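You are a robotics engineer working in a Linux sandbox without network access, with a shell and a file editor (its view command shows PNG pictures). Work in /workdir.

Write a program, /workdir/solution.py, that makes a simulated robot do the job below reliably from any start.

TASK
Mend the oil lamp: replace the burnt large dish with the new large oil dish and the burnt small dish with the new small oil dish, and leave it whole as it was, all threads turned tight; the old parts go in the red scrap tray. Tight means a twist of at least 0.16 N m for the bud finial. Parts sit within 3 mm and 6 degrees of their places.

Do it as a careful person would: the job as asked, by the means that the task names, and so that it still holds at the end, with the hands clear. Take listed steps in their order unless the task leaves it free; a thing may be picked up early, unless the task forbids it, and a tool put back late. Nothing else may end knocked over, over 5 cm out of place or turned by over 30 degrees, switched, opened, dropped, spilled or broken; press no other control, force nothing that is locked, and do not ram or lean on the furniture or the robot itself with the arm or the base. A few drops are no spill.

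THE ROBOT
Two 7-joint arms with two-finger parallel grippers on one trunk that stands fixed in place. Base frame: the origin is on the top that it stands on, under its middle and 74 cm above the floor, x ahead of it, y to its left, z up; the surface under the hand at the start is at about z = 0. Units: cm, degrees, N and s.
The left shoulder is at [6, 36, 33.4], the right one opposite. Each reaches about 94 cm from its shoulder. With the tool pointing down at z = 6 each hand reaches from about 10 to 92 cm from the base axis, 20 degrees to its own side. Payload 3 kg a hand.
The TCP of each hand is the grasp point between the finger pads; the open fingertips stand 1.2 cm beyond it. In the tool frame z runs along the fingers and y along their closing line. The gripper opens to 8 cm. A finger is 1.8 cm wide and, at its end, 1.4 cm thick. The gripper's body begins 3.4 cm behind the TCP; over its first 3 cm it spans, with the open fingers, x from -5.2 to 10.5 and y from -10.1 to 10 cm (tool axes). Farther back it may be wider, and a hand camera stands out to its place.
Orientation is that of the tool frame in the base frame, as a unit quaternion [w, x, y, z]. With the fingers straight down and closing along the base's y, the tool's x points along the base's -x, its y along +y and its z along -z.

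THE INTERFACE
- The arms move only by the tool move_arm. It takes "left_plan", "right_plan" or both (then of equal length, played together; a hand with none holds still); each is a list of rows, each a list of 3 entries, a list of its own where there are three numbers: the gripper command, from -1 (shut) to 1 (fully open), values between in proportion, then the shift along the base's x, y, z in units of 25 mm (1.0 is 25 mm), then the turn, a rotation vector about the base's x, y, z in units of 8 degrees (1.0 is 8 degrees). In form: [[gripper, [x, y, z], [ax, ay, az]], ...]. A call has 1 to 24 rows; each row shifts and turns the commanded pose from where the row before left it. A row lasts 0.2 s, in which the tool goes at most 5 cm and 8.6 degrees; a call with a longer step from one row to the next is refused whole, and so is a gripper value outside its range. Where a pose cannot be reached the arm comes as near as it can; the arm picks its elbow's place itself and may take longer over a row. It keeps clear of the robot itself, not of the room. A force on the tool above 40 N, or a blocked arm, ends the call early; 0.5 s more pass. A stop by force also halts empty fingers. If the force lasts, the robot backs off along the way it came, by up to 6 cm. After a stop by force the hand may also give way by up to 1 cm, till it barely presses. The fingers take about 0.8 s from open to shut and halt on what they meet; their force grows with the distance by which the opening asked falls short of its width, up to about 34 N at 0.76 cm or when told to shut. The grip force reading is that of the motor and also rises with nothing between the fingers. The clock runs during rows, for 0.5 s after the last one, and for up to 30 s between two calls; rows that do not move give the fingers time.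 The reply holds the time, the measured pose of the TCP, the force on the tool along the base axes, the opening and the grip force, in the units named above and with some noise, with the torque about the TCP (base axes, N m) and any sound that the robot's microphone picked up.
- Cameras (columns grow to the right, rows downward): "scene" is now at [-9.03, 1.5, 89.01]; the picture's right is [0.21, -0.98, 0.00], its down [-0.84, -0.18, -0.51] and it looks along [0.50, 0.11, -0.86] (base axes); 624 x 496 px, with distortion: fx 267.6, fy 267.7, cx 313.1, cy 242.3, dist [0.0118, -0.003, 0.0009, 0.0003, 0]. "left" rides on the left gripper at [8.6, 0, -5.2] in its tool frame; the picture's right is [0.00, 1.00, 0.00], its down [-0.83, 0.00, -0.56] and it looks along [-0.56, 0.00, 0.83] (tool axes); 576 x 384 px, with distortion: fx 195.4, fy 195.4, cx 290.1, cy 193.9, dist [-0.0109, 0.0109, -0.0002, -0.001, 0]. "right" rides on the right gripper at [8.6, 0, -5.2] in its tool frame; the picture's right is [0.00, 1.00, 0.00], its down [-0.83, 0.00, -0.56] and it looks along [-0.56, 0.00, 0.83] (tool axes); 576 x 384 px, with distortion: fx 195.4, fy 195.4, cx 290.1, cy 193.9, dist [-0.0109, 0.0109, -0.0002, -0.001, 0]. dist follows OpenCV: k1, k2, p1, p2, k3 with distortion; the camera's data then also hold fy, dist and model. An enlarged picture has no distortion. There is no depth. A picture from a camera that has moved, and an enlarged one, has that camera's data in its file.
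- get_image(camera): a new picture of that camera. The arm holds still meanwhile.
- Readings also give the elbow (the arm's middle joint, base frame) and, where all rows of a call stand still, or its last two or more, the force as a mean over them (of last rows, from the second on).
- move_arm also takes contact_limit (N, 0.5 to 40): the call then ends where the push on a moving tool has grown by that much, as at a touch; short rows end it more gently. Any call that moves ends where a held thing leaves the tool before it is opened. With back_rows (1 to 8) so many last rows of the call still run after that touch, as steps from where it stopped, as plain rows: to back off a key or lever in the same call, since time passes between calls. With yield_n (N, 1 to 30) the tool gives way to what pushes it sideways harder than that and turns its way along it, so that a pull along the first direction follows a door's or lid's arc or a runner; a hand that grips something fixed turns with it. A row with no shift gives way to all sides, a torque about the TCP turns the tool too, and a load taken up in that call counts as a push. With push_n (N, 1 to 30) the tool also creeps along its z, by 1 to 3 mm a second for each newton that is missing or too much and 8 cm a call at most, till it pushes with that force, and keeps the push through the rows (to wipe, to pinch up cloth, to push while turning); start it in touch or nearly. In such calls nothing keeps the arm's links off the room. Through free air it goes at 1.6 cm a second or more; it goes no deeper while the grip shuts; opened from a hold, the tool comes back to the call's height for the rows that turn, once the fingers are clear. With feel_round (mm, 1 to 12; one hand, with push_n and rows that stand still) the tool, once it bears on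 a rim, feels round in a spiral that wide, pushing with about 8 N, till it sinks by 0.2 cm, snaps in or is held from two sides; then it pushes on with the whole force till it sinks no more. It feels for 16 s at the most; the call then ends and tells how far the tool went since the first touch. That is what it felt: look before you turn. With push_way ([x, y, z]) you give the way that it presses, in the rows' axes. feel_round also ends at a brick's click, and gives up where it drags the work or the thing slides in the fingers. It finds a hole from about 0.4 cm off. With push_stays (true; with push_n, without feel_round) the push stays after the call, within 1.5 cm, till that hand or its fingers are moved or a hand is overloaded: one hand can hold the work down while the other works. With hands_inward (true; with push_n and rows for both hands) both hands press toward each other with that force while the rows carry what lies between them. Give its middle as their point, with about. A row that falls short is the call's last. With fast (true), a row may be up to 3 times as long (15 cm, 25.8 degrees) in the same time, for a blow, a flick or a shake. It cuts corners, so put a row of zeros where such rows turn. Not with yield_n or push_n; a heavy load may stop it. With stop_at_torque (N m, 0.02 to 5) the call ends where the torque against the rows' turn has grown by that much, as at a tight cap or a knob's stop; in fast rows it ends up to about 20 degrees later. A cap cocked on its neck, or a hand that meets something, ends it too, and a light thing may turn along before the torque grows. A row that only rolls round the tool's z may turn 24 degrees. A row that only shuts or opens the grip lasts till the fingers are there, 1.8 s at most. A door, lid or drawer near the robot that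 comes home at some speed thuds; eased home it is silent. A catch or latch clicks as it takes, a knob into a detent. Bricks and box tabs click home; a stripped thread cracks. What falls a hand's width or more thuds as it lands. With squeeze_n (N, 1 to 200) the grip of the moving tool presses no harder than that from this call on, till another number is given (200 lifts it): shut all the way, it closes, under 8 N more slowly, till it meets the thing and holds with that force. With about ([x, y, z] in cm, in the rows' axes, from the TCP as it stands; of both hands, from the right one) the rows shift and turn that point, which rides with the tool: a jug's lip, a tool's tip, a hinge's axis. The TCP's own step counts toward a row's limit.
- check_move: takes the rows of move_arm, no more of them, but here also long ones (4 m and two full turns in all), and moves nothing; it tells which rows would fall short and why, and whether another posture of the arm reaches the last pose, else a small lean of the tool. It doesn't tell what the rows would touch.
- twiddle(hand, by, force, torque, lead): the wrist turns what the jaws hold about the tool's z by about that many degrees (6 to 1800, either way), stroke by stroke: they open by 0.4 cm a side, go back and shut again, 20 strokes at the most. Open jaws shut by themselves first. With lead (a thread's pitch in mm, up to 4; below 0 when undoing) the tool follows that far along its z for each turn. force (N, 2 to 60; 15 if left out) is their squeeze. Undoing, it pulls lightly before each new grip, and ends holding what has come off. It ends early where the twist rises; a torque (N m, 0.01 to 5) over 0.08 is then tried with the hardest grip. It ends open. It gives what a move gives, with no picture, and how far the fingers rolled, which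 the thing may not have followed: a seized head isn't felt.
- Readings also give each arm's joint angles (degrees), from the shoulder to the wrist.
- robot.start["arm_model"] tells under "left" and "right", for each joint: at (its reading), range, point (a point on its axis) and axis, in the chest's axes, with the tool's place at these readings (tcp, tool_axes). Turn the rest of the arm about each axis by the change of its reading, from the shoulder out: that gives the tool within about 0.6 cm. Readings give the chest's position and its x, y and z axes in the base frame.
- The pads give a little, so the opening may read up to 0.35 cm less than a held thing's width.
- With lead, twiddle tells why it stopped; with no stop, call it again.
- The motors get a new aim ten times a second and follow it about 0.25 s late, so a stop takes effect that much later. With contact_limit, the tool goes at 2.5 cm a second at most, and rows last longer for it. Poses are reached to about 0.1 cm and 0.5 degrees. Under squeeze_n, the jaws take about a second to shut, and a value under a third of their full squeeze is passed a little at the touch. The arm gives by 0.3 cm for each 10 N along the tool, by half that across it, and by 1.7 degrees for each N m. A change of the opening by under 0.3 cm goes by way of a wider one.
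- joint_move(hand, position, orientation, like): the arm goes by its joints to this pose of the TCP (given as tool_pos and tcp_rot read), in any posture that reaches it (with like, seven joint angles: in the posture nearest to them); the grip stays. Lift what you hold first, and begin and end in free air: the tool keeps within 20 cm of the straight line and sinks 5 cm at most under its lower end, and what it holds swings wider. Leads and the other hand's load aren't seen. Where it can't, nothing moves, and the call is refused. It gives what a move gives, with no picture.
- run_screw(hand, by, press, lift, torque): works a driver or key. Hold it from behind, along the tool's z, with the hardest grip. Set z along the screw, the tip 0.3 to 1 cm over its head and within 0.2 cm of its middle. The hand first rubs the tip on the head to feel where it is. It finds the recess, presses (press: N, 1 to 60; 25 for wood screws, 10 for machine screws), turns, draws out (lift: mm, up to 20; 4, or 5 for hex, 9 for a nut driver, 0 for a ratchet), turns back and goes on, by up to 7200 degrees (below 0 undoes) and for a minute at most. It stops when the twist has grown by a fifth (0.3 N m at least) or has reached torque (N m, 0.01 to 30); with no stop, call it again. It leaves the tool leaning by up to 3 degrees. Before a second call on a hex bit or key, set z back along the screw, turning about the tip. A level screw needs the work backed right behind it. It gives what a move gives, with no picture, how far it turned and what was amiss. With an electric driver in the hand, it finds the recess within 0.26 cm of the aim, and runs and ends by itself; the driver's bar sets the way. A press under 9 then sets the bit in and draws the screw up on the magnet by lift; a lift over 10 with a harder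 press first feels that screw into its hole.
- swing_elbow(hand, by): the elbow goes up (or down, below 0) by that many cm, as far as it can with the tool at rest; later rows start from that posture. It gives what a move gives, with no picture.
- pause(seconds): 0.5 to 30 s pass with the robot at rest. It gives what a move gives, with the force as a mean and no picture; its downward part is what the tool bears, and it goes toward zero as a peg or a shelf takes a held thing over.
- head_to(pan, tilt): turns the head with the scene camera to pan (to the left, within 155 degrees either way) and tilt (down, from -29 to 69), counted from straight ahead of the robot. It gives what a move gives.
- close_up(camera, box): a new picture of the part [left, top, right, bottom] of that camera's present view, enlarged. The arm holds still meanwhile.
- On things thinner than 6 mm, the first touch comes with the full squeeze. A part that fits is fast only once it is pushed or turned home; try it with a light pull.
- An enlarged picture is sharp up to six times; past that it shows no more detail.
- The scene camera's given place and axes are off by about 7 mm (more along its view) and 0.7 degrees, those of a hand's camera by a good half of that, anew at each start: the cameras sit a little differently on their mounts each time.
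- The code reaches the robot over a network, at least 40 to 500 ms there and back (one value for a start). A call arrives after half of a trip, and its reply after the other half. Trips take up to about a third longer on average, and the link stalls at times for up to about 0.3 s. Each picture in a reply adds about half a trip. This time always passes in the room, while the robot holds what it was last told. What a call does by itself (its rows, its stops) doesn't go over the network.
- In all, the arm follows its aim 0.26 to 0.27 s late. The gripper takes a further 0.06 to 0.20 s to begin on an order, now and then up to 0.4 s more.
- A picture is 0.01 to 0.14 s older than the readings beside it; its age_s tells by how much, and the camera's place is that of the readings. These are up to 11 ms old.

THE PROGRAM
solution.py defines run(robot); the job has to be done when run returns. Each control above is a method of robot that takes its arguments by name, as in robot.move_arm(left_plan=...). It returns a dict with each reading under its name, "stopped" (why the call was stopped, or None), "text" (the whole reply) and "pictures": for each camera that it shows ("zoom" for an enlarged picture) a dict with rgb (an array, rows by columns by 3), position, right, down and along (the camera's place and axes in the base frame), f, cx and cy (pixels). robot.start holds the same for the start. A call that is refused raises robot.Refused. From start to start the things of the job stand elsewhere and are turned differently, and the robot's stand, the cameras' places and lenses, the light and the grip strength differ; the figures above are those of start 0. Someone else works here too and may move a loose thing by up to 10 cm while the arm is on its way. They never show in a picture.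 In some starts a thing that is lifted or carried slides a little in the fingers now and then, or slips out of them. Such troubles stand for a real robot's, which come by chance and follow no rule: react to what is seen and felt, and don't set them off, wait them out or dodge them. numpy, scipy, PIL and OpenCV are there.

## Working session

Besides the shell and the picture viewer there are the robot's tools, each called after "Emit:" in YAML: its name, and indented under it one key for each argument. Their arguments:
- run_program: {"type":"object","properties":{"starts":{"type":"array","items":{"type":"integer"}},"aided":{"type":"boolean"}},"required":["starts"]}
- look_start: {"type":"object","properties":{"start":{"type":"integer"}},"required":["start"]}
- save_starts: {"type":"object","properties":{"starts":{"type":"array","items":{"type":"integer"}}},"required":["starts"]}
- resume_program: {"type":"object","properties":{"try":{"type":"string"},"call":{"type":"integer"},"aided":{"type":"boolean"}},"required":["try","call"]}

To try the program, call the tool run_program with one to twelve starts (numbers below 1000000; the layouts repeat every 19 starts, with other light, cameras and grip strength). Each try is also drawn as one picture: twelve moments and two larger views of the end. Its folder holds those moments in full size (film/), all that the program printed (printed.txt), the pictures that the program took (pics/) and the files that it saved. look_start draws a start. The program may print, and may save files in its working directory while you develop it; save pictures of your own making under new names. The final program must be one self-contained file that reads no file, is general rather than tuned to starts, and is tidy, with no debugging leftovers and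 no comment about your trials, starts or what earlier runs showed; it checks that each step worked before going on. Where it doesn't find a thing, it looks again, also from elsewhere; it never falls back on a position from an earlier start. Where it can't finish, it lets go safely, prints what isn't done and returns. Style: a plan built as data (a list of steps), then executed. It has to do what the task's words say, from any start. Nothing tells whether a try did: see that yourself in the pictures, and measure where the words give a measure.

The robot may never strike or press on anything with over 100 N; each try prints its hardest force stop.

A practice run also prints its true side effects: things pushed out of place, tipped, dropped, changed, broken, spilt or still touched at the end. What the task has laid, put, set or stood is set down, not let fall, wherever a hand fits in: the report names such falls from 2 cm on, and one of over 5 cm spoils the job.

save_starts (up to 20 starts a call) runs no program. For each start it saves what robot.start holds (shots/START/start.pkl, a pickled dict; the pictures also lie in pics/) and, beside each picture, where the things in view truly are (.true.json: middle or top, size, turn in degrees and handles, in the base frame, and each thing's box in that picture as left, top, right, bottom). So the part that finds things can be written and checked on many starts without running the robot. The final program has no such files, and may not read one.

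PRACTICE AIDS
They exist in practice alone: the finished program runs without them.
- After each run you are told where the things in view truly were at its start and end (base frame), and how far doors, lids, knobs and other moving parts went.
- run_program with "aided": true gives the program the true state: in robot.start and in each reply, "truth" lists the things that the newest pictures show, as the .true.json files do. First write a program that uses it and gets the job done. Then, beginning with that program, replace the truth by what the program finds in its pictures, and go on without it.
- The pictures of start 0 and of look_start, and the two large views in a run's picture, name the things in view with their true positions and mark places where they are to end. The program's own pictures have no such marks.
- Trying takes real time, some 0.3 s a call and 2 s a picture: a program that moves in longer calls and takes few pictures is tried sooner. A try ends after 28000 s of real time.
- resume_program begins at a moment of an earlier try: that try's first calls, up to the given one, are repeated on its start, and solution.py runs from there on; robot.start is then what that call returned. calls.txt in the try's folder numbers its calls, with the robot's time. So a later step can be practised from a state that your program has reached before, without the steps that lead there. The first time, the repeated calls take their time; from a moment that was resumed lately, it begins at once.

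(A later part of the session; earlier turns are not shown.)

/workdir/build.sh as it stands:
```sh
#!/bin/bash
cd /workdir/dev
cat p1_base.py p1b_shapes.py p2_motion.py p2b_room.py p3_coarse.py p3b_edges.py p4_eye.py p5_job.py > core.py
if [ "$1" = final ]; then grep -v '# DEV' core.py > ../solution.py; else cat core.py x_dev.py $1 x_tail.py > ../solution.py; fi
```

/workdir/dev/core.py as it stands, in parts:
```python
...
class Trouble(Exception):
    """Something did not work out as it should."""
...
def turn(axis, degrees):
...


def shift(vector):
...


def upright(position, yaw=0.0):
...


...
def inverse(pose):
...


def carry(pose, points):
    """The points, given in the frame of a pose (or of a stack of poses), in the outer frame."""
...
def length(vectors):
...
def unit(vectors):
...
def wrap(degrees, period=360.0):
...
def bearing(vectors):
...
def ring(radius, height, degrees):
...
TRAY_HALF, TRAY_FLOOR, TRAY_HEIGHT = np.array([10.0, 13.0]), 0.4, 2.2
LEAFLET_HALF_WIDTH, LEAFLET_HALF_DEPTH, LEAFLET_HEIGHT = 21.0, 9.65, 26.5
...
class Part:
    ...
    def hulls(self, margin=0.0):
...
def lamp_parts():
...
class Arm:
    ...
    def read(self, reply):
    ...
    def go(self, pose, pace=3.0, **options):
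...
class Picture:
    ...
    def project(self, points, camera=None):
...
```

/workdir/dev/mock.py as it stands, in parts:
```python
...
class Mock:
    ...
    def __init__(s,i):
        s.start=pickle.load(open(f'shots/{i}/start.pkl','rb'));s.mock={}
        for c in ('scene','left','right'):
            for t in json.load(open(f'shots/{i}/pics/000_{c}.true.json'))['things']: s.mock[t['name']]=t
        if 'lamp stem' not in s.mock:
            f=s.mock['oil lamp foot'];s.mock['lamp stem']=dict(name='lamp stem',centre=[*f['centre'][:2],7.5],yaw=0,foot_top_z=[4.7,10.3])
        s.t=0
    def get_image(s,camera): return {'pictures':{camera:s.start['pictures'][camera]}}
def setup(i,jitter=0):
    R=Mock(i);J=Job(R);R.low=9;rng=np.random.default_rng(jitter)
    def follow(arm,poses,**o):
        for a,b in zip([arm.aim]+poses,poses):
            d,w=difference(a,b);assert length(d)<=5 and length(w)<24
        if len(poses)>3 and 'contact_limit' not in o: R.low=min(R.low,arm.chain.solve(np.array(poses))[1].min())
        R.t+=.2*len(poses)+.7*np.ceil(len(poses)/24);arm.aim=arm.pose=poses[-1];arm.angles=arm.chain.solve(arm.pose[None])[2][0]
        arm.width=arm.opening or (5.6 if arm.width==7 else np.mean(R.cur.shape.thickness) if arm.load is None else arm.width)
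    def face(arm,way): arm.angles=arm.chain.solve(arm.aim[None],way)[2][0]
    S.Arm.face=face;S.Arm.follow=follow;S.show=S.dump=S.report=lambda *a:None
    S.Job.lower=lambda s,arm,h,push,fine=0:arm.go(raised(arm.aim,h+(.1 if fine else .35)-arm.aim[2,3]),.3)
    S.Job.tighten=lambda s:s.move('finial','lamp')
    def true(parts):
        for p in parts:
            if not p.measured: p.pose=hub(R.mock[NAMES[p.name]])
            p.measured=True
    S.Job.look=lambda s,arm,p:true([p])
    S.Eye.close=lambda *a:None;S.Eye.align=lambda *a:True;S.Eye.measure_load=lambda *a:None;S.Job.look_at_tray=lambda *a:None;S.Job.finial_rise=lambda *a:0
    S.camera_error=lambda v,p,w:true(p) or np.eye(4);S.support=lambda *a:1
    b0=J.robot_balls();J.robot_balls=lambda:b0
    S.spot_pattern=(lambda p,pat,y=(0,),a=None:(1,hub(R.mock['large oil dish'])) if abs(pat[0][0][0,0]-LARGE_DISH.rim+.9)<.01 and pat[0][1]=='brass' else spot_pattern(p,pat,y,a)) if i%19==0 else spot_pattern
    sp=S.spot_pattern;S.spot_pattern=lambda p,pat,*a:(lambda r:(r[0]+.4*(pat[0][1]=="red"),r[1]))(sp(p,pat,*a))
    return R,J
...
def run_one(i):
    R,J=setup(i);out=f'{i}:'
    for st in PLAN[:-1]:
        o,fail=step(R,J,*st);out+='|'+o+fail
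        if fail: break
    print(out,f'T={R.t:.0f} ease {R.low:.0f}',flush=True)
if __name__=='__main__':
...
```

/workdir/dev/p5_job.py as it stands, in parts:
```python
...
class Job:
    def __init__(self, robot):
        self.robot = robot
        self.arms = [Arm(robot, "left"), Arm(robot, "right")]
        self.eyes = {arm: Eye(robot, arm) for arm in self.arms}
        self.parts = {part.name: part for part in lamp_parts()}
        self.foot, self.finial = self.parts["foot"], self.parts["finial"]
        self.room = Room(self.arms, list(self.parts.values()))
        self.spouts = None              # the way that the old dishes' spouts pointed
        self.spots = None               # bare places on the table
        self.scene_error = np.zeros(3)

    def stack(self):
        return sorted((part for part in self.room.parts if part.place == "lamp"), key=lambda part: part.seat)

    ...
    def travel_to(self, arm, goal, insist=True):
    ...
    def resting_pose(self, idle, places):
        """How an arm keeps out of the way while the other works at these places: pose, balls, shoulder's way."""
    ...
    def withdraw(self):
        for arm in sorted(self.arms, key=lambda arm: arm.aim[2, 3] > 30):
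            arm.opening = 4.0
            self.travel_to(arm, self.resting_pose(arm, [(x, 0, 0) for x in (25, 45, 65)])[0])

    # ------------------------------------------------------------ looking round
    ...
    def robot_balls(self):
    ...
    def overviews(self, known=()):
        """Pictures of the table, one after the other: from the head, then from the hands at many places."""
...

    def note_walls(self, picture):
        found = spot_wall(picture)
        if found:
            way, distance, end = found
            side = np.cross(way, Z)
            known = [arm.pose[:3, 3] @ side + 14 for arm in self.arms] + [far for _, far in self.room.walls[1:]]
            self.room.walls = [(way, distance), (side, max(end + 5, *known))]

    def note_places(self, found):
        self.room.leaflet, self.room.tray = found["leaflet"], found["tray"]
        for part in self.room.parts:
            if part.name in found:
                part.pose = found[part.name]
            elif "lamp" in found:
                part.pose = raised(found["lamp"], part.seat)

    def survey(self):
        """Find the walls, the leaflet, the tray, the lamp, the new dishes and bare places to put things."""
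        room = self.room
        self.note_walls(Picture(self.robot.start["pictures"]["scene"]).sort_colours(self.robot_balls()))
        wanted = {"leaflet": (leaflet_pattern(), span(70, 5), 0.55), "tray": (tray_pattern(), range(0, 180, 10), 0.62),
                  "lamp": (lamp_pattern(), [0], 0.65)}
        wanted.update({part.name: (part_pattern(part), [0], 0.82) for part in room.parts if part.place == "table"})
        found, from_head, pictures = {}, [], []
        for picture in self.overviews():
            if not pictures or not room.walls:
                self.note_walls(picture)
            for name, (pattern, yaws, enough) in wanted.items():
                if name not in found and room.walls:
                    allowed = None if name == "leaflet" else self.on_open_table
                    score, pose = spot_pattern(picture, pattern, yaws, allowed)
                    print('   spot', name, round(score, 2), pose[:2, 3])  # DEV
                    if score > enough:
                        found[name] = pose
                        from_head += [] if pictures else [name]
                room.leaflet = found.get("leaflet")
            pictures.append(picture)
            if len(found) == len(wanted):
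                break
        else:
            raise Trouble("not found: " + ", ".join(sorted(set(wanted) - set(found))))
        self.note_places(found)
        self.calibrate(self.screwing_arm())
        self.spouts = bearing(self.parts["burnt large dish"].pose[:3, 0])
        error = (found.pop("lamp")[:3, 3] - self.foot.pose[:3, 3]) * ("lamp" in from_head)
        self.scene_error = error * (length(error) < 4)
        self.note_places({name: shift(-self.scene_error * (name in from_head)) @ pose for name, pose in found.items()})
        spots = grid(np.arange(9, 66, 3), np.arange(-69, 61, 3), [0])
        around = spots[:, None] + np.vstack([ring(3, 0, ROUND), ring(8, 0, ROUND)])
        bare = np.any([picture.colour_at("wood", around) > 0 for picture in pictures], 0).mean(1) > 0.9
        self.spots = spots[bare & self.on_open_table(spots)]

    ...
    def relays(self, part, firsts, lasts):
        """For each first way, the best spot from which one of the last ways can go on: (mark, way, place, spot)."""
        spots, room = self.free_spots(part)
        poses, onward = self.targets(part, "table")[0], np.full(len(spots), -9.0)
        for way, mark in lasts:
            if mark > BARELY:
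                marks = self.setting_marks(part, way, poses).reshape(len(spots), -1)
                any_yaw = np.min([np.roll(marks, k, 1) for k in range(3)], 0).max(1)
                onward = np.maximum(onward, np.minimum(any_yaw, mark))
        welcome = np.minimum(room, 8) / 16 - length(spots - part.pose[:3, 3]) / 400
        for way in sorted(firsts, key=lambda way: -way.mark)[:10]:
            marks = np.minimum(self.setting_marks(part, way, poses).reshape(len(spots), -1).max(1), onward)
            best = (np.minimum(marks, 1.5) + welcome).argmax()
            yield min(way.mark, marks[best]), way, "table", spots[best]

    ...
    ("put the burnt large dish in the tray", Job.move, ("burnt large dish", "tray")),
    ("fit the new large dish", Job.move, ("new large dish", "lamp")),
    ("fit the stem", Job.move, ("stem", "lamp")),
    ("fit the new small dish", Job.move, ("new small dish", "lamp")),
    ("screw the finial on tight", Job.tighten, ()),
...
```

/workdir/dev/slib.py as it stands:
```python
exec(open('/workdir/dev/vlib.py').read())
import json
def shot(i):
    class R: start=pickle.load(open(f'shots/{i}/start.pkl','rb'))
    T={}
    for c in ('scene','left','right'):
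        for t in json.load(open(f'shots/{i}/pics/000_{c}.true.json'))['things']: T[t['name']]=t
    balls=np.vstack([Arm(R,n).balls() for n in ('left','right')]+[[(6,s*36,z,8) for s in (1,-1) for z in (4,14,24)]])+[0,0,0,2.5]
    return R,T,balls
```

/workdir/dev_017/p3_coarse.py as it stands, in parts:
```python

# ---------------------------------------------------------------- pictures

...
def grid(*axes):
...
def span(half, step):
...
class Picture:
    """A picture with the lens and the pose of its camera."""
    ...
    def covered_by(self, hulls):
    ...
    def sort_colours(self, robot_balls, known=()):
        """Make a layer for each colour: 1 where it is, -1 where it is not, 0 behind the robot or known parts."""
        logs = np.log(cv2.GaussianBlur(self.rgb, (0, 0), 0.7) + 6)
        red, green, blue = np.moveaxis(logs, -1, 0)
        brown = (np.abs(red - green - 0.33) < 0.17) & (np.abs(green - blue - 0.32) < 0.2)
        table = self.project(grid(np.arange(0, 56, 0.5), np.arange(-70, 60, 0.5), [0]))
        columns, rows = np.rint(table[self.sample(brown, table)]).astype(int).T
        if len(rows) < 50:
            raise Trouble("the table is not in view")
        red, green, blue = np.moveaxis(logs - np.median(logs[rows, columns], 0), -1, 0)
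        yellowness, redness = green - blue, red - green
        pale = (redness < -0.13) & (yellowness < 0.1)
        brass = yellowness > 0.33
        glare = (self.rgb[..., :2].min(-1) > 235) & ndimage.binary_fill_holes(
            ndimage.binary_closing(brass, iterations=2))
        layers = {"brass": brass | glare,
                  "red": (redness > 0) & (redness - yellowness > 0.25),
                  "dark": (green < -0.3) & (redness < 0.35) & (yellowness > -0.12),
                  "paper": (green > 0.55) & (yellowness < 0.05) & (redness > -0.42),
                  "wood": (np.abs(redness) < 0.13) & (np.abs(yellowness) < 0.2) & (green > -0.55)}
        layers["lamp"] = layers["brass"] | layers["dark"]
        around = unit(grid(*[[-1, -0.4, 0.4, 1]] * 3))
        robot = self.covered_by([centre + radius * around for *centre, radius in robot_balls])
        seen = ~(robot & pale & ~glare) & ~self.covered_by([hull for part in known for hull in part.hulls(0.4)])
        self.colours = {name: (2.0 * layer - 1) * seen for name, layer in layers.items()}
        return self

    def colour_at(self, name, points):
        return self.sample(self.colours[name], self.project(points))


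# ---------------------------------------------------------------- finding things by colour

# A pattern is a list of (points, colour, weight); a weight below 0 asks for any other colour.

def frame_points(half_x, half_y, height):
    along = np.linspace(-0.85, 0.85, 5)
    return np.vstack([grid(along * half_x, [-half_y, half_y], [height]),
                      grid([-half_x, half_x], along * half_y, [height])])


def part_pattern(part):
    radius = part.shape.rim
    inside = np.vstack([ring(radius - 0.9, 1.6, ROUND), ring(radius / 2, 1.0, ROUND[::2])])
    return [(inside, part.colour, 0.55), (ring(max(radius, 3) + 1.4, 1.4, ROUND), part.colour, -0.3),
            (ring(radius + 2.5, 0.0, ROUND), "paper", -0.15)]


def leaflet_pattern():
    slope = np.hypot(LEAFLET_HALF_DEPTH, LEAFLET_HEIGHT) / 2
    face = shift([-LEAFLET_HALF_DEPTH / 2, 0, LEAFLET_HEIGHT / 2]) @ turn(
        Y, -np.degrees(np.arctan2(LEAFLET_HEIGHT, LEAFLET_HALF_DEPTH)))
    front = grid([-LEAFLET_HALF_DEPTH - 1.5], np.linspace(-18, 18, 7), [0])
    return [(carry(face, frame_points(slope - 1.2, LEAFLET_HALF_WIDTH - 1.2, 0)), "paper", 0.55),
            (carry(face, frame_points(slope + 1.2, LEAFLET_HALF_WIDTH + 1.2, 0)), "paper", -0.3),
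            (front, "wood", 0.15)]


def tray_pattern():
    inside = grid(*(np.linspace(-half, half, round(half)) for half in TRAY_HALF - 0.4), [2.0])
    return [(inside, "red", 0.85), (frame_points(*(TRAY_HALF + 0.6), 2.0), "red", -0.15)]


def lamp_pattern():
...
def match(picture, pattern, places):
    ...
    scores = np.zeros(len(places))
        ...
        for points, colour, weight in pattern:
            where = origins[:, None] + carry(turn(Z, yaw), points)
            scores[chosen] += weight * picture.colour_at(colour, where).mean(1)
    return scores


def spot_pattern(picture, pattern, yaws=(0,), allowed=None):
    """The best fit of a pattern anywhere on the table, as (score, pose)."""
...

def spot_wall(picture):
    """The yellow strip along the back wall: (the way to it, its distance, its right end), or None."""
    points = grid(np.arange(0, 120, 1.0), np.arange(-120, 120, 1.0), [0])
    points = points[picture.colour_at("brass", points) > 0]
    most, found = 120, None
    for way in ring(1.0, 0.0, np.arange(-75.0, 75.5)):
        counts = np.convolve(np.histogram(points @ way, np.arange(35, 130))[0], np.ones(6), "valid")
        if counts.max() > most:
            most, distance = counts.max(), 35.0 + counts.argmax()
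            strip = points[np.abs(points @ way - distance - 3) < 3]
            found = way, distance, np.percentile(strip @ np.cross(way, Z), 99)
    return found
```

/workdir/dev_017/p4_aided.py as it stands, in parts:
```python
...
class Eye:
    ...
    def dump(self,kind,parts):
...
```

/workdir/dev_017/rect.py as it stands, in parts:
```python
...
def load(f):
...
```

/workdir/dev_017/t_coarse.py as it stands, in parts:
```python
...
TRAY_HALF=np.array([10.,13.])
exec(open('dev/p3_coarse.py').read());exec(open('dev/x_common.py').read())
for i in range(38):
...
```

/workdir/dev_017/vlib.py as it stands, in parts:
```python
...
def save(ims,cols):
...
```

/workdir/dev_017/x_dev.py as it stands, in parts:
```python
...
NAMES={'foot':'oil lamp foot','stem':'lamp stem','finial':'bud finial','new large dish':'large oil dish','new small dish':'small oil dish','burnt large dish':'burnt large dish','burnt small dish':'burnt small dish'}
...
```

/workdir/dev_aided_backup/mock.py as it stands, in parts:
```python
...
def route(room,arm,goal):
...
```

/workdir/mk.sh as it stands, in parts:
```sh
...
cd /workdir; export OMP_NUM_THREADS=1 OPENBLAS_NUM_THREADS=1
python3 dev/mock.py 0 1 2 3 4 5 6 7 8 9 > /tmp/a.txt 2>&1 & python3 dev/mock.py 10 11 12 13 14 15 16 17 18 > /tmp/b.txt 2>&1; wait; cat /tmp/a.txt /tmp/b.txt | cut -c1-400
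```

```bash
cd /workdir && export OPENBLAS_NUM_THREADS=1; python3 - <<'E'
p='dev/p3_coarse.py';s=open(p).read()
s=s.replace('(redness > -0.42)','(redness > -0.255)').replace('"paper": (green > 0.55)','"paper": (green > 0.5)')
a=s.index('def spot_wall')
s=s[:a]+'''def spot_wall(picture):
    """The back wall, by the yellow strip along its foot: (the way to it, its distance), or None."""
    points = grid(np.arange(0, 120, 1.0), np.arange(-120, 120, 1.0), [0])
    points = points[picture.colour_at("brass", points) > 0]
    most, found = 120, None
    for way in ring(1.0, 0.0, np.arange(-75.0, 75.5)):
        counts = np.convolve(np.histogram(points @ way, np.arange(35, 130))[0], np.hanning(9)[1:-1], "valid")
        if counts.max() > most:
            most, found = counts.max(), (way, 35.0 + counts.argmax())
    return found


def wall_end(picture, way, distance):
    """How far to the right the strip along the back wall is seen to go."""
    along = np.arange(0, 140.0)
    points = np.outer(along, np.cross(way, Z)) + 2.5 * Z
    seen = np.any([picture.colour_at("brass", points + (distance + depth) * way) > 0 for depth in (-2, 0, 2)], 0)
    return along[ndimage.binary_opening(seen, np.ones(4))].max(initial=0)
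'''
s=s.replace('most, found = 120, None','most, found = 80, None')
open(p,'w').write(s)
E
cat > /tmp/w.py <<'E'
exec(open('/workdir/dev/slib.py').read())
for l in map(int,sys.argv[1:]):
  o=f'{l}:'
  for i in range(l,95,19):
    R,T,balls=shot(i);p=Picture(R.start['pictures']['scene']).sort_colours(balls);way,d=spot_wall(p);side=np.cross(way,Z)
    o+=f' | {bearing(way):.0f} {d:.0f} e{wall_end(p,way,d):.0f},'+f"{wall_end(Picture(R.start['pictures']['right']).sort_colours(balls),way,d):.0f}"
    s,P=spot_pattern(p,leaflet_pattern(),span(70,5));t=T['leaflet']
    o+=f" L{s:.2f}"+('!' if length(P[:2,3]-t['centre'][:2])>4 or abs(wrap(bearing(P[:3,0])-t['yaw']-90))>6 else '')
  print(o)
E
python3 /tmp/w.py 0 1 2 3 4 5 6 7 8 9 > /tmp/a.txt 2>&1 & python3 /tmp/w.py 10 11 12 13 14 15 16 17 18 > /tmp/b.txt 2>&1; wait; cat /tmp/a.txt /tmp/b.txt
```

```text
0: | 0 72 e61,63 L0.87 | 0 73 e57,61 L0.90 | 0 76 e64,66 L0.85 | 1 72 e49,62 L0.87 | 2 72 e60,67 L0.78
1: | 45 58 e106,105 L0.73 | 45 57 e107,105 L0.74 | 44 56 e103,103 L0.71 | 44 58 e106,104 L0.79 | 45 57 e108,106 L0.80
2: | 46 59 e112,110 L0.81 | 44 58 e104,104 L0.76 | 44 58 e103,104 L0.79 | 44 59 e107,105 L0.76 | 45 57 e106,105 L0.76
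3: | -2 85 e84,87 L0.69 | -1 82 e17,88 L0.61 | -2 86 e66,88 L0.69 | -1 83 e79,84 L0.77 | -2 82 e15,86 L0.69
4: | 45 57 e107,106 L0.79 | 46 61 e113,111 L0.61 | 44 61 e107,107 L0.78 | 45 57 e105,106 L0.63 | 46 55 e108,105 L0.76
5: | 0 69 e95,100 L0.81 | 0 69 e94,100 L0.84 | 1 69 e98,99 L0.78 | 0 67 e78,97 L0.82 | 0 67 e94,97 L0.80
6: | 44 56 e103,103 L0.73 | 44 57 e55,101 L0.63 | 44 55 e101,102 L0.73 | 44 57 e53,103 L0.71 | 44 57 e54,103 L0.74
7: | -1 76 e77,83 L0.80 | -1 77 e81,85 L0.81 | -1 77 e75,83 L0.80 | 0 79 e88,88 L0.81 | -1 77 e52,83 L0.74
8: | 45 58 e108,105 L0.79 | 44 57 e54,104 L0.71 | 45 58 e108,106 L0.70 | 40 59 e24,72 L0.66 | 45 59 e107,107 L0.69
9: | -1 81 e87,88 L0.74 | -1 78 e26,84 L0.64 | -1 78 e84,84 L0.71 | -2 80 e72,83 L0.73 | 1 74 e63,86 L0.66
10: | 0 78 e76,77 L0.78 | -2 75 e36,69 L0.73 | 38 42 e77,90 L0.88 | -1 77 e74,73 L0.84 | -1 76 e74,72 L0.88
11: | -2 82 e19,86 L0.72 | -1 84 e91,89 L0.76 | -2 87 e18,90 L0.66 | -4 87 e66,84 L0.73 | -1 86 e89,92 L0.82
12: | 2 84 e64,68 L0.74 | 3 81 e66,70 L0.72 | 1 85 e63,65 L0.63 | 0 85 e60,64 L0.70 | 1 84 e60,67 L0.64
13: | 45 58 e107,106 L0.79 | 44 58 e104,104 L0.84 | 46 55 e109,106 L0.89 | 44 60 e105,106 L0.87 | 45 57 e106,107 L0.88
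14: | -2 78 e74,92 L0.56 | 0 78 e34,96 L0.41! | 0 76 e75,96 L0.63 | -1 79 e88,95 L0.56 | 0 79 e78,96 L0.68
15: | 0 80 e77,99 L0.85 | -1 79 e90,94 L0.83 | 1 78 e70,100 L0.81 | -7 78 e15,48 L0.80 | 1 79 e63,102 L0.81
16: | -1 66 e70,88 L0.77 | 0 67 e77,95 L0.76 | -1 70 e74,92 L0.70 | -1 67 e72,82 L0.74 | -1 68 e75,89 L0.80
17: | 1 72 e68,93 L0.70 | 0 75 e79,93 L0.84 | 1 73 e70,95 L0.83 | 0 75 e77,94 L0.87 | 0 75 e76,95 L0.73
18: | 0 73 e98,98 L0.84 | -1 71 e93,91 L0.83 | 0 72 e96,96 L0.87 | -2 72 e53,90 L0.83 | -1 73 e75,94 L0.84
```

```bash
cd /workdir && export OPENBLAS_NUM_THREADS=1; python3 - <<'E'
p='dev/p3_coarse.py';s=open(p).read()
s=s.replace('''"paper": (green > 0.5) & (yellowness < 0.05) & (redness > -0.255),''','''"paper": ndimage.binary_closing(paper, np.ones((self.size[0] // 36,) * 2)),''')
s=s.replace('''        brass = yellowness > 0.33
''','''        paper = ndimage.binary_opening((green > 0.5) & (yellowness < 0.05) & (redness > -0.255))
        brass = yellowness > 0.33
''')
a=s.index('def leaflet_pattern');b=s.index('def tray_pattern')
s=s[:a]+'''def leaflet_pattern():
    half = np.array([np.hypot(LEAFLET_HALF_DEPTH, LEAFLET_HEIGHT) / 2, LEAFLET_HALF_WIDTH])
    slope = np.degrees(np.arctan2(LEAFLET_HEIGHT, LEAFLET_HALF_DEPTH))
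    face = shift([-LEAFLET_HALF_DEPTH / 2, 0, LEAFLET_HEIGHT / 2]) @ turn(Y, -slope)
    front = grid([-LEAFLET_HALF_DEPTH - 1.5], np.linspace(-18, 18, 7), [0])
    return [(carry(face, inner_points(half - 0.8, 0)), "paper", 0.65),
            (carry(face, frame_points(half + 1.2, 0)), "paper", -0.2), (front, "wood", 0.15)]


'''+s[b:]
s=s.replace('''    inside = grid(*(np.linspace(-half, half, round(half)) for half in TRAY_HALF - 0.4), [2.0])
    return [(inside, "red", 0.85), (frame_points(*(TRAY_HALF + 0.6), 2.0), "red", -0.15)]''','''    return [(inner_points(TRAY_HALF - 0.4, 2.0), "red", 0.85), (frame_points(TRAY_HALF + 0.6, 2.0), "red", -0.15)]''')
a=s.index('def frame_points');b=s.index('def part_pattern')
s=s[:a]+'''def inner_points(half, height):
    return grid(span(1, 0.2), span(1, 0.2), [height]) * [*half, 1]


def frame_points(half, height):
    return np.vstack([grid(span(0.8, 0.4), [-1, 1], [height]), grid([-1, 1], span(0.8, 0.4), [height])]) * [*half, 1]


'''+s[b:]
a=s.index('def spot_wall');b=s.index('def wall_end')
s=s[:a]+'''def spot_wall(picture):
    """The back wall, by the yellow strip along its foot: (the way to it, its distance), or None."""
    points = grid(np.arange(0, 120, 0.5), np.arange(-120, 120, 0.5), [0])
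    points = points[picture.colour_at("brass", points) > 0]
    away = unit(points - picture.pose[:3, 3] * [1, 1, 0])
    points = points[(picture.colour_at("wood", points - 3 * away) > 0) & (picture.colour_at("wood", points + 17 * away) <= 0)]
    most, found = 80, None
    for way in ring(1.0, 0.0, span(75, 0.5)):
        counts = np.convolve(np.histogram(points @ way, np.arange(35, 130, 0.5))[0], [0.5, 1, 1, 1, 0.5], "valid")
        if counts.max() > most:
            most, found = counts.max(), (way, 35 + counts.argmax() / 2)
    return found


'''+s[b:]
open(p,'w').write(s)
E
python3 /tmp/w.py 0 1 2 3 4 5 6 7 8 9 > /tmp/a.txt 2>&1 & python3 /tmp/w.py 10 11 12 13 14 15 16 17 18 > /tmp/b.txt 2>&1; wait; cat /tmp/a.txt /tmp/b.txt
```

```text
0: | 0 70 e61,62 L0.80 | 0 71 e57,58 L0.81 | 0 74 e62,66 L0.84 | 0 70 e48,60 L0.88 | 0 71 e57,63 L0.81
1: | 45 58 e106,106 L0.79 | 44 57 e105,104 L0.79 | 44 56 e100,101 L0.83 | 44 58 e107,104 L0.76 | 44 57 e105,104 L0.82
2: | 46 59 e109,109 L0.76 | 44 58 e104,104 L0.68 | 44 58 e104,105 L0.80 | 44 59 e107,105 L0.74 | 44 57 e104,103 L0.78
3: | 0 84 e88,92 L0.76 | 0 81 e19,91 L0.71 | 0 85 e71,94 L0.78 | -0 82 e80,86 L0.78 | 0 82 e18,92 L0.74
4: | 44 56 e104,104 L0.80 | 46 60 e110,109 L0.64 | 44 60 e108,108 L0.74 | 44 58 e103,104 L0.61 | 44 56 e103,103 L0.84
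5: | -1 68 e90,95 L0.87 | 0 68 e95,101 L0.89 | 1 68 e97,99 L0.89 | 0 66 e78,97 L0.81 | 0 66 e93,96 L0.86
6: | 44 56 e102,102 L0.77 | 46 57 e32,105 L0.67 | 45 55 e105,104 L0.76 | 44 58 e29,104 L0.73 | 44 57 e30,104 L0.78
7: | -0 74 e78,82 L0.81 | -0 76 e81,85 L0.81 | 0 76 e77,86 L0.84 | -0 78 e85,85 L0.82 | -1 76 e52,83 L0.82
8: | 44 58 e106,103 L0.75 | 46 57 e106,108 L0.68 | 44 58 e103,103 L0.71 | 44 60 e30,105 L0.68 | 44 60 e47,104 L0.64
9: | 0 80 e88,90 L0.82 | 1 78 e6,90 L0.83 | 0 78 e87,86 L0.88 | 2 80 e31,93 L0.70 | 2 75 e64,88 L0.79
10: | -0 76 e73,73 L0.88 | -2 74 e36,69 L0.79 | 0 77 e33,76 L0.80 | -0 76 e75,74 L0.82 | -0 76 e74,73 L0.87
11: | 0 82 e23,93 L0.63 | 0 84 e93,92 L0.75 | 0 86 e21,96 L0.73! | -1 86 e75,92 L0.85! | 0 84 e91,95 L0.76
12: | 0 83 e60,65 L0.72 | 0 81 e61,64 L0.76 | 0 84 e61,64 L0.65 | -0 84 e59,64 L0.72 | 1 84 e60,67 L0.64
13: | 44 58 e104,105 L0.75 | 44 58 e102,102 L0.83 | 45 56 e106,104 L0.86 | 44 60 e106,107 L0.78 | 44 58 e105,106 L0.78
14: | 0 78 e78,98 L0.60! | 1 78 e35,99 L0.65 | 0 76 e75,96 L0.63! | 0 78 e91,99 L0.70 | 1 78 e80,98 L0.76
15: | 0 78 e76,98 L0.82 | 0 78 e92,97 L0.82 | 1 76 e68,98 L0.83 | -0 80 e0,98 L0.85 | 1 78 e63,100 L0.84
16: | 0 66 e73,92 L0.79 | 1 66 e79,100 L0.78 | 0 70 e76,93 L0.77 | 0 67 e74,85 L0.82 | 0 68 e77,93 L0.79
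17: | 2 72 e69,95 L0.74 | 0 74 e79,92 L0.78 | 1 72 e68,95 L0.80 | 0 73 e77,93 L0.90 | 0 74 e76,95 L0.85
18: | -0 72 e95,95 L0.83 | -0 70 e94,92 L0.80 | 1 72 e97,99 L0.83 | 0 72 e59,98 L0.88 | 0 72 e77,98 L0.89
```

```bash
cd /workdir && export OPENBLAS_NUM_THREADS=1; python3 - <<'E'
p='dev/p3_coarse.py';s=open(p).read()
a=s.index('        layers = {"brass": brass | glare,');b=s.index('        self.colours = {name')
s=s[:a]+'''        around = unit(grid(*[[-1, -0.4, 0.4, 1]] * 3))
        robot = self.covered_by([centre + radius * around for *centre, radius in robot_balls])
        seen = ~(robot & pale & ~glare) & ~self.covered_by([hull for part in known for hull in part.hulls(0.4)])
        layers = {"brass": brass | glare,
                  "red": (redness > 0) & (redness - yellowness > 0.25),
                  "dark": (green < -0.3) & (redness < 0.35) & (yellowness > -0.12),
                  "paper": ndimage.binary_closing(paper & seen, np.ones((self.size[0] // 45,) * 2)),
                  "wood": (np.abs(redness) < 0.13) & (np.abs(yellowness) < 0.2) & (green > -0.55)}
        layers["lamp"] = layers["brass"] | layers["dark"]
'''+s[b:]
s=s.replace('''"paper", 0.65),
            (carry(face, frame_points(half + 1.2, 0)), "paper", -0.2)''','''"paper", 0.55),
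            (carry(face, frame_points(half + 1.2, 0)), "paper", -0.3)''')
open(p,'w').write(s)

p='dev/p5_job.py';s=open(p).read()
a=s.index('    def note_walls');b=s.index('    def note_places')
s=s[:a]+'''    def note_walls(self, pictures):
        """The back wall, and the side wall, which is beyond the arms and as far off as the back wall is seen to go."""
        back = next(filter(None, map(spot_wall, pictures)), None)
        if back:
            side, balls = np.cross(back[0], Z), self.robot_balls()
            ends = [wall_end(picture, *back) for picture in pictures] + [(balls[:, :3] @ side + balls[:, 3]).max()]
            self.room.walls = [back, (side, max(ends) + 2)]

'''+s[b:]
s=s.replace('''        self.note_walls(Picture(self.robot.start["pictures"]["scene"]).sort_colours(self.robot_balls()))
''','''        self.note_walls(self.first_pictures)
''')
s=s.replace('''            if not pictures or not room.walls:
                self.note_walls(picture)
''','''            pictures.append(picture)
            self.note_walls(pictures[:1] + self.first_pictures + pictures[1:])
''')
s=s.replace('''from_head += [] if pictures else [name]''','''from_head += [name] * (len(pictures) == 1)''')
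s=s.replace('''            pictures.append(picture)
            if len(found) ==''','''            if len(found) ==''')
s=s.replace('''        self.scene_error = np.zeros(3)
''','''        self.scene_error = np.zeros(3)
        self.first_pictures = [Picture(robot.start["pictures"][camera]).sort_colours(self.robot_balls())
                               for camera in ("scene", "right")]
''')
s=s.replace('''        spots = grid(np.arange(9, 66, 3)''','''        room.walls = [(way, distance - self.scene_error @ way) for way, distance in room.walls]
        spots = grid(np.arange(9, 66, 3)''')
open(p,'w').write(s)
E
grep -n "the table is not in view" -B3 -A2 dev/p3_coarse.py
cat > /tmp/w.py <<'E'
exec(open('/workdir/dev/slib.py').read())
P0={p.name:p for p in lamp_parts()};out=[]
for i in range(int(sys.argv[1]),95,2):
    R,T,balls=shot(i);p=Picture(R.start['pictures']['scene']).sort_colours(balls);way,d=spot_wall(p)
    s,L=spot_pattern(p,leaflet_pattern(),span(70,5))
    def ok(q):
        x,y,_=carry(inverse(L),q).T;return (q@way<d-4)&((x<-9.65)|(abs(y)>21))
    sl,Pl=spot_pattern(p,lamp_pattern(),[0],ok);err=Pl[:2,3]-T['oil lamp foot']['centre'][:2];out.append(('lamp',i,sl,length(err),0))
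    t=T['leaflet'];out.append(('leaflet',i,s,length(L[:2,3]-err-t['centre'][:2]),abs(wrap(bearing(L[:3,0])-t['yaw']-90))))
    for n in ('new large dish','new small dish'):
        s,P=spot_pattern(p,part_pattern(P0[n]),[0],ok)
        out.append((n,i,s,length(P[:2,3]-err-T[NAMES[n]]['centre'][:2]) if NAMES[n] in T else 99,0))
pickle.dump(out,open(f'/tmp/o{sys.argv[1]}.pkl','wb'))
E
cat > /tmp/w2.py <<'E'
import pickle,numpy as np
O=sum([pickle.load(open(f'/tmp/o{k}.pkl','rb')) for k in (0,1)],[])
f=lambda L:' '.join(f'{i}:{s:.2f}/{e:.1f}'+(f'/{a:.0f}' if a else '') for _,i,s,e,a in L)
for n in sorted({o[0] for o in O}):
    L=[o for o in O if o[0]==n]
    print(n,'\n  low',f(sorted(L,key=lambda o:o[2])[:10]),'\n  err',f(sorted(L,key=lambda o:-o[3]-o[4]/3)[:10]))
E
python3 /tmp/w.py 0 & python3 /tmp/w.py 1; wait; python3 /tmp/w2.py
```

```text
59-        table = self.project(grid(np.arange(0, 56, 0.5), np.arange(-70, 60, 0.5), [0]))
60-        columns, rows = np.rint(table[self.sample(brown, table)]).astype(int).T
61-        if len(rows) < 50:
62:            raise Trouble("the table is not in view")
63-        red, green, blue = np.moveaxis(logs - np.median(logs[rows, columns], 0), -1, 0)
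64-        yellowness, redness = green - blue, red - green
lamp 
  low 73:0.66/46.3 14:0.77/1.3 16:0.77/2.0 54:0.77/2.4 35:0.78/2.3 90:0.80/1.0 92:0.83/1.0 50:0.83/2.0 52:0.83/1.0 71:0.83/1.4 
  err 73:0.66/46.3 68:0.93/3.1 23:0.90/2.8 49:0.90/2.7 72:0.87/2.4 54:0.77/2.4 42:0.93/2.3 35:0.78/2.3 5:0.93/2.3 11:0.93/2.2
leaflet 
  low 66:0.52/90.5/15 71:0.52/6.5/24 14:0.53/5.6/25 11:0.53/0.7/0 61:0.53/3.1/3 22:0.55/1.3/2 33:0.56/5.9/20 50:0.57/13.0/72 84:0.57/7.5/1 23:0.58/6.8/4 
  err 66:0.52/90.5/15 73:0.71/46.7/0 88:0.58/13.8/72 50:0.57/13.0/72 71:0.52/6.5/24 14:0.53/5.6/25 33:0.56/5.9/20 25:0.59/7.5/2 23:0.58/6.8/4 84:0.57/7.5/1
new large dish 
  low 66:0.52/37.8 0:0.57/31.7 38:0.57/31.7 76:0.57/32.0 19:0.57/31.8 57:0.57/31.1 5:0.93/0.4 43:0.96/0.8 24:0.98/1.4 62:0.98/0.5 
  err 73:1.00/46.6 66:0.52/37.8 76:0.57/32.0 19:0.57/31.8 0:0.57/31.7 38:0.57/31.7 57:0.57/31.1 24:0.98/1.4 82:1.00/1.1 32:1.00/1.0
new small dish 
  low 66:0.78/72.6 0:1.00/0.5 2:1.00/1.0 4:1.00/0.3 6:1.00/0.9 8:1.00/1.1 10:1.00/0.4 12:1.00/0.3 14:1.00/0.3 16:1.00/0.6 
  err 66:0.78/72.6 73:1.00/46.9 68:1.00/1.5 53:1.00/1.5 9:1.00/1.2 39:1.00/1.1 91:1.00/1.1 29:1.00/1.1 85:1.00/1.1 43:1.00/1.1
```

```bash
cd /workdir && export OPENBLAS_NUM_THREADS=1; cat > /tmp/w3.py <<'E'
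exec(open('/workdir/dev/slib.py').read())
ims=[]
for i in (66,88,71,25):
    R,T,balls=shot(i);p=Picture(R.start['pictures']['scene']).sort_colours(balls)
    c=np.rint(p.project(np.array(T['leaflet']['centre']))).astype(int);x=np.clip(c[0]-150,0,320);y=max(c[1]-100,0)
    ims.append(cv2.resize(np.vstack([p.rgb.astype(np.uint8)[y:y+200,x:x+300],np.repeat(((p.colours['paper']+1)*127).astype(np.uint8)[y:y+200,x:x+300,None],3,2)]),None,fx=1.4,fy=1.4))
save(ims,4)
E
python3 /tmp/w3.py
```

```text
(no output)
```

View /workdir/pics/m.png

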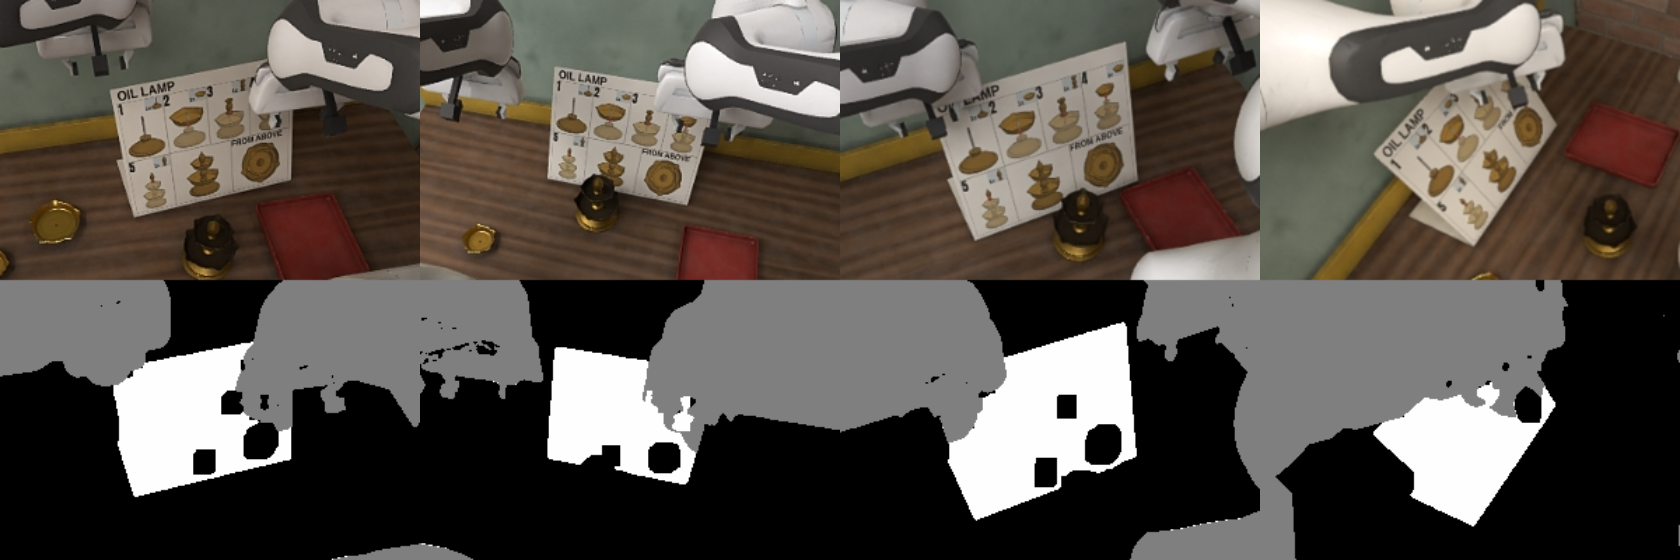

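```bash
cd /workdir && export OPENBLAS_NUM_THREADS=1; python3 - <<'E'
p='dev/p3_coarse.py';s=open(p).read()
s=s.replace('''ndimage.binary_closing(paper & seen, np.ones((self.size[0] // 45,) * 2))''','''ndimage.grey_closing(paper & seen, self.size[0] // 22)''')
s=s.replace('''            where = origins[:, None] + carry(turn(Z, yaw), points)
            scores[chosen] += weight * picture.colour_at(colour, where).mean(1)''','''            seen = picture.colour_at(colour, origins[:, None] + carry(turn(Z, yaw), points))
            scores[chosen] += weight * (seen if weight > 0 else np.where(seen > 0, 1, -1)).mean(1)''')
s=s.replace('a weight below 0 asks for any other colour','a weight below 0 asks that this colour is not seen')
s=s.replace('''"paper", 0.55),
            (carry(face, frame_points(half + 1.2, 0)), "paper", -0.3), (front, "wood", 0.15)''','''"paper", 0.55),
            (carry(face, frame_points(half + 1.2, 0)), "paper", -0.35), (front, "wood", 0.1)''')
open(p,'w').write(s)
E
sed -i 's/s,L=spot_pattern(p,leaflet_pattern(),span(70,5))/s,L=spot_pattern(p,leaflet_pattern(),bearing(way)+span(35,5),lambda q:q@way<d-4)/' /tmp/w.py; python3 /tmp/w.py 0 & python3 /tmp/w.py 1; wait; python3 /tmp/w2.py
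```

```text
lamp 
  low 14:0.77/1.3 90:0.80/1.0 73:0.80/0.6 16:0.82/2.0 54:0.82/2.4 35:0.83/2.3 52:0.83/1.0 71:0.83/1.4 12:0.87/1.0 50:0.87/1.9 
  err 68:0.93/3.1 23:0.90/2.8 49:0.90/2.7 72:0.87/2.4 54:0.82/2.4 42:0.93/2.3 35:0.83/2.3 5:0.93/2.3 11:0.93/2.2 43:0.93/2.2
leaflet 
  low 61:0.68/4.4/2 11:0.68/0.6/0 25:0.70/5.6/2 84:0.70/4.5/2 23:0.71/4.9/0 46:0.72/2.4/3 65:0.72/3.8/2 42:0.73/3.2/4 77:0.74/1.9/1 63:0.74/4.3/1 
  err 25:0.70/5.6/2 84:0.70/4.5/2 61:0.68/4.4/2 8:0.78/3.9/4 23:0.71/4.9/0 27:0.74/3.8/3 63:0.74/4.3/1 42:0.73/3.2/4 58:0.78/2.4/6 65:0.72/3.8/2
new large dish 
  low 0:0.57/31.7 38:0.57/31.7 76:0.57/32.0 19:0.57/31.8 57:0.57/31.1 2:1.00/0.2 4:1.00/0.4 6:1.00/0.8 8:1.00/0.7 10:1.00/0.6 
  err 76:0.57/32.0 19:0.57/31.8 0:0.57/31.7 38:0.57/31.7 57:0.57/31.1 82:1.00/1.1 32:1.00/1.0 68:1.00/1.0 22:1.00/1.0 53:1.00/1.0
new small dish 
  low 0:1.00/0.5 2:1.00/1.0 4:1.00/0.3 6:1.00/0.9 8:1.00/1.1 10:1.00/0.4 12:1.00/0.3 14:1.00/0.3 16:1.00/0.6 18:1.00/0.6 
  err 68:1.00/1.5 53:1.00/1.5 9:1.00/1.2 39:1.00/1.1 91:1.00/1.1 29:1.00/1.1 85:1.00/1.1 43:1.00/1.1 8:1.00/1.1 69:1.00/1.0
```

```bash
cd /workdir && export OPENBLAS_NUM_THREADS=1; python3 - <<'E'
p='dev/p3_coarse.py';s=open(p).read()
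s=s.replace('''        if len(rows) < 50:
            raise Trouble("the table is not in view")
        red, green, blue = np.moveaxis(logs - np.median(logs[rows, columns], 0), -1, 0)
''','''        wood = np.median(logs[rows, columns], 0) if len(rows) > 50 else np.nan
        red, green, blue = np.moveaxis(logs - wood, -1, 0)
''')
open(p,'w').write(s)
p='dev/p5_job.py';s=open(p).read()
a=s.index('    def survey(self)');b=s.index('        self.note_places(found)\n')
s=s[:a]+'''    def spot(self, picture, name):
        """The pose of a thing, if the picture shows it well enough."""
        if name == "leaflet":
            pattern, yaws, enough = leaflet_pattern(), bearing(self.room.walls[0][0]) + span(35, 5), 0.62
        elif name == "tray":
            pattern, yaws, enough = tray_pattern(), range(0, 180, 10), 0.65
        elif name == "lamp":
            pattern, yaws, enough = lamp_pattern(), [0], 0.7
        else:
            pattern, yaws, enough = part_pattern(self.parts[name]), [0], 0.85
        score, pose = spot_pattern(picture, pattern, yaws, self.on_open_table)
        print('   spot', name, round(score, 2), pose[:2, 3], round(bearing(pose[:3, 0])))  # DEV
        return {name: pose} if score > enough else {}

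    def survey(self):
        """Find the walls, the leaflet, the tray, the lamp, the new dishes and bare places to put things."""
        room, missing = self.room, ["leaflet", "tray", "lamp", "new large dish", "new small dish"]
        found, from_head, pictures = {}, None, []
        self.note_walls(self.first_pictures)
        for picture in self.overviews():
            pictures.append(picture)
            self.note_walls(pictures[:1] + self.first_pictures + pictures[1:])
            for name in missing if room.walls else ():
                room.leaflet = found.get("leaflet")
                found.update(self.spot(picture, name))
            missing = [name for name in missing if name not in found]
            from_head = set(found) if from_head is None else from_head
            if not missing:
                break
        else:
            raise Trouble("not found: " + ", ".join(missing))
'''+s[b:]
s=s.replace('''            self.travel_to(arm, self.resting_pose(arm, [(x, 0, 0) for x in (25, 45, 65)])[0])
''','''            pose = self.resting_pose(arm, [(x, 0, 0) for x in (25, 45, 65)])[0]
            if arm.aim[2, 3] < 30 or self.room.route(arm, pose):
                self.travel_to(arm, pose)
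''')
s=s.replace('''        welcome = np.minimum(room, 8) / 16 - length(spots - part.pose[:3, 3]) / 400
''','''        distances = length(spots - part.pose[:3, 3])
        welcome = np.minimum(room, 8) / 16 - distances / 400 - (distances < 4)
''')
s=s.replace('''            yield min(way.mark, marks[best]), way, "table", spots[best]''','''            yield min(way.mark, marks[best]) - 0.05, way, "table", spots[best]''')
open(p,'w').write(s)
p='dev/mock.py';s=open(p).read()
s=s.replace("    def get_image(s,camera): return","""        import glob
        s.real=[f for d in sorted(glob.glob(f'runs/0[1-9][0-9]_start{i}')) if d[5:8]>'016' for f in sorted(glob.glob(d+'/pics/0*_scene.png'))[1:2]]
    def get_image(s,camera):
        if camera=='scene' and s.real:
            from PIL import Image
            j=json.load(open(s.real[0][:-3]+'json'));j['rgb']=np.array(Image.open(s.real[0]).convert('RGB'));return {'pictures':{camera:j}}
        return""")
s=s.replace("b0=J.robot_balls();J.robot_balls=lambda:b0","b0=J.robot_balls()\n    if not R.real: J.robot_balls=lambda:b0")
s=s.replace("    print(out,f'T={R.t:.0f} ease {R.low:.0f}',flush=True)","    t=R.mock['leaflet'];L=J.room.leaflet\n    if L is not None: out+=f\" leaf {length(L[:2,3]-t['centre'][:2]):.1f}/{wrap(bearing(L[:3,0])-t['yaw']-90):.0f} side {J.room.walls[1][1]:.0f}\"\n    print(out.replace('|||||',''),f'T={R.t:.0f} e{R.low:.0f}',flush=True)")
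open(p,'w').write(s)
E
./build.sh; python3 dev/mock.py 0 4 5 9 12 16 20 21 22 > /tmp/a.txt 2>&1 & python3 dev/mock.py 25 26 27 29 30 32 33 34 37 > /tmp/b.txt 2>&1; wait; cat /tmp/a.txt /tmp/b.txt
```

```text
0:L 2.92|R 0.56|R 3.0|L 1.24|R 1.94|R 1.5,L 0.67|R 2.46 leaf 0.3/0 side 64 T=343 e1
4:R 3.0|L 2.53|R 1.04|L 1.86|L 2.11|R 1.86|L 1.84 leaf 4.0/-5 side 105 T=305 e6
5:R 1.17|L 2.14|R 1.7|L [33. 21.  0.] 1.95,L 1.81|L 0.85|L 1.86|L 2.01 leaf 0.4/0 side 99 T=282 e5
9:R 2.51|L 2.68|R 1.57|L 1.86|L 1.93|L 1.86|L 2.01 leaf 0.7/-0 side 90 T=288 e5
12:L 3.0|L 2.42|L 3.0|L 1.86|L 2.02|L 1.86|L 2.09 leaf 1.1/1 side 68 T=263 e9
16:L [33. 18.  0.] 1.81,R 1.86|L 0.28|L [36. 18.  0.] 2.1,R 1.86|L 1.86|L 1.98|L 1.86|L 2.04 leaf 0.3/-0 side 96 T=382 e5
20:R 3.0|L 3.0|R 3.0|L 1.86|L 1.93|R 1.75|L 1.87 leaf 2.0/-2 side 107 T=299 e9
21:R 3.0|L 3.0|R 3.0|L 1.86|L 2.29|L 1.86|L 2.09 leaf 2.2/-3 side 106 T=275 e6
22:R 3.0|L 3.0|R 2.99|L 1.86|L 2.98|L 1.86|L 2.62 leaf 1.3/2 side 96 T=273 e8
25:R 2.28|L 2.18|R 2.06|L 1.86|L 2.33|L 1.86|L 2.23 leaf 2.5/-4 side 109 T=282 e9
26:R 2.58|L 2.58|R 1.93|L 1.86|L 2.14|R 1.86|L 2.13 leaf 0.6/0 side 89 T=330 e4
27:R 1.8|L 2.09|R 2.21|L 1.86|L 1.99|L 1.86|L 2.06 leaf 3.7/-4 side 109 T=279 e5
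29:L 2.82|L 1.99|L 3.0|L 1.86|L 1.59|R 1.86|L 2.37 leaf 1.6/-2 side 72 T=277 e9
30:R 3.0|L 3.0|R 3.0|L 1.86|L 2.29|L 1.86|L 2.13 leaf 1.0/-0 side 93 T=280 e7
32:R 3.0|L 3.0|R 2.45|L 1.86|L 2.06|L 1.54|L 2.11 leaf 1.5/-1 side 104 T=287 e6
33:R 2.39|L 1.43|R 1.75|L 1.86|L 2.6|L 1.86|L 2.02 leaf 1.5/2 side 99 T=276 e5
34:L [27. 12.  0.] 2.54,R 1.86|L 1.89|R 0.63|L 1.86|L 2.28|L 1.86|L 2.01 leaf 1.0/1 side 97 T=310 e3
37:R 0.69|L 2.24|R 1.04|L 1.86|L 1.8|L 1.86|L 2.0 leaf 0.2/0 side 95 T=288 e4
```

```bash
cd /workdir && export OPENBLAS_NUM_THREADS=1; python3 - <<'E'
p='dev/p3_coarse.py';s=open(p).read()
s=s.replace('''    return [(carry(face, inner_points(half - 0.8, 0)), "paper", 0.55),
            (carry(face, frame_points(half + 1.2, 0)), "paper", -0.35), (front, "wood", 0.1)]''','''    frame = frame_points(half + 1.0, 0)
    frame = frame[(frame[:, 0] > -1) | (np.abs(frame[:, 1]) < half[1])]     # low at its sides the back leaf shows
    return [(carry(face, inner_points(half - 0.8, 0)), "paper", 0.55), (carry(face, frame), "paper", -0.35),
            (front, "wood", 0.1)]''')
open(p,'w').write(s)
E
./build.sh; cat > /tmp/l.py <<'E'
import sys;sys.path.insert(0,'dev')
from mock import *
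from PIL import Image
ims=[]
for i in map(int,sys.argv[1:]):
    R,J=setup(i)
    with contextlib.redirect_stdout(io.StringIO()): J.note_walls(J.first_pictures);p=next(J.overviews());J.survey()
    t=R.mock['leaflet'];L=J.room.leaflet;T=upright([*t['centre'][:2],0],t['yaw']+90)
    print(i,(inverse(T)@L)[:2,3],round(wrap(bearing(L[:3,0])-t['yaw']-90)),J.scene_error[:2],end=' | ')
    im=p.rgb.astype(np.uint8).copy();im[p.colours['paper']==0]//=3;im=cv2.resize(im,None,fx=2,fy=2)
    for P,c in ((L,(255,0,0)),(T,(0,255,0))):
        for q in p.project(carry(shift(J.scene_error)@P,leaflet_pattern()[1][0])): cv2.circle(im,tuple((q*2).astype(int).tolist()),2,c,-1)
    c=np.rint(p.project(np.array(t['centre']))*2).astype(int);ims.append(im[max(c[1]-180,0):,c[0]-220:][:360,:440])
Image.fromarray(np.hstack(ims[:3])).save('pics/m.png')
E
python3 /tmp/l.py 4 27 25 20 21 29 33
```

```text
4 [0.34 3.32] 2 [ 0.2 -1. ] | 27 [0.37 3.65] -2 [ 1.47 -1.17] | 25 [0.25 2.54] 0 [ 1.7 -1.9] | 20 [0.08 2.93] -1 [-0.2 -0.1] | 21 [0.67 3.32] -3 [0.  0.1] | 29 [-0.77 -1.41] -2 [-0.9  0.8] | 33 [0.93 1.48] 2 [0.3 1. ] | 
```

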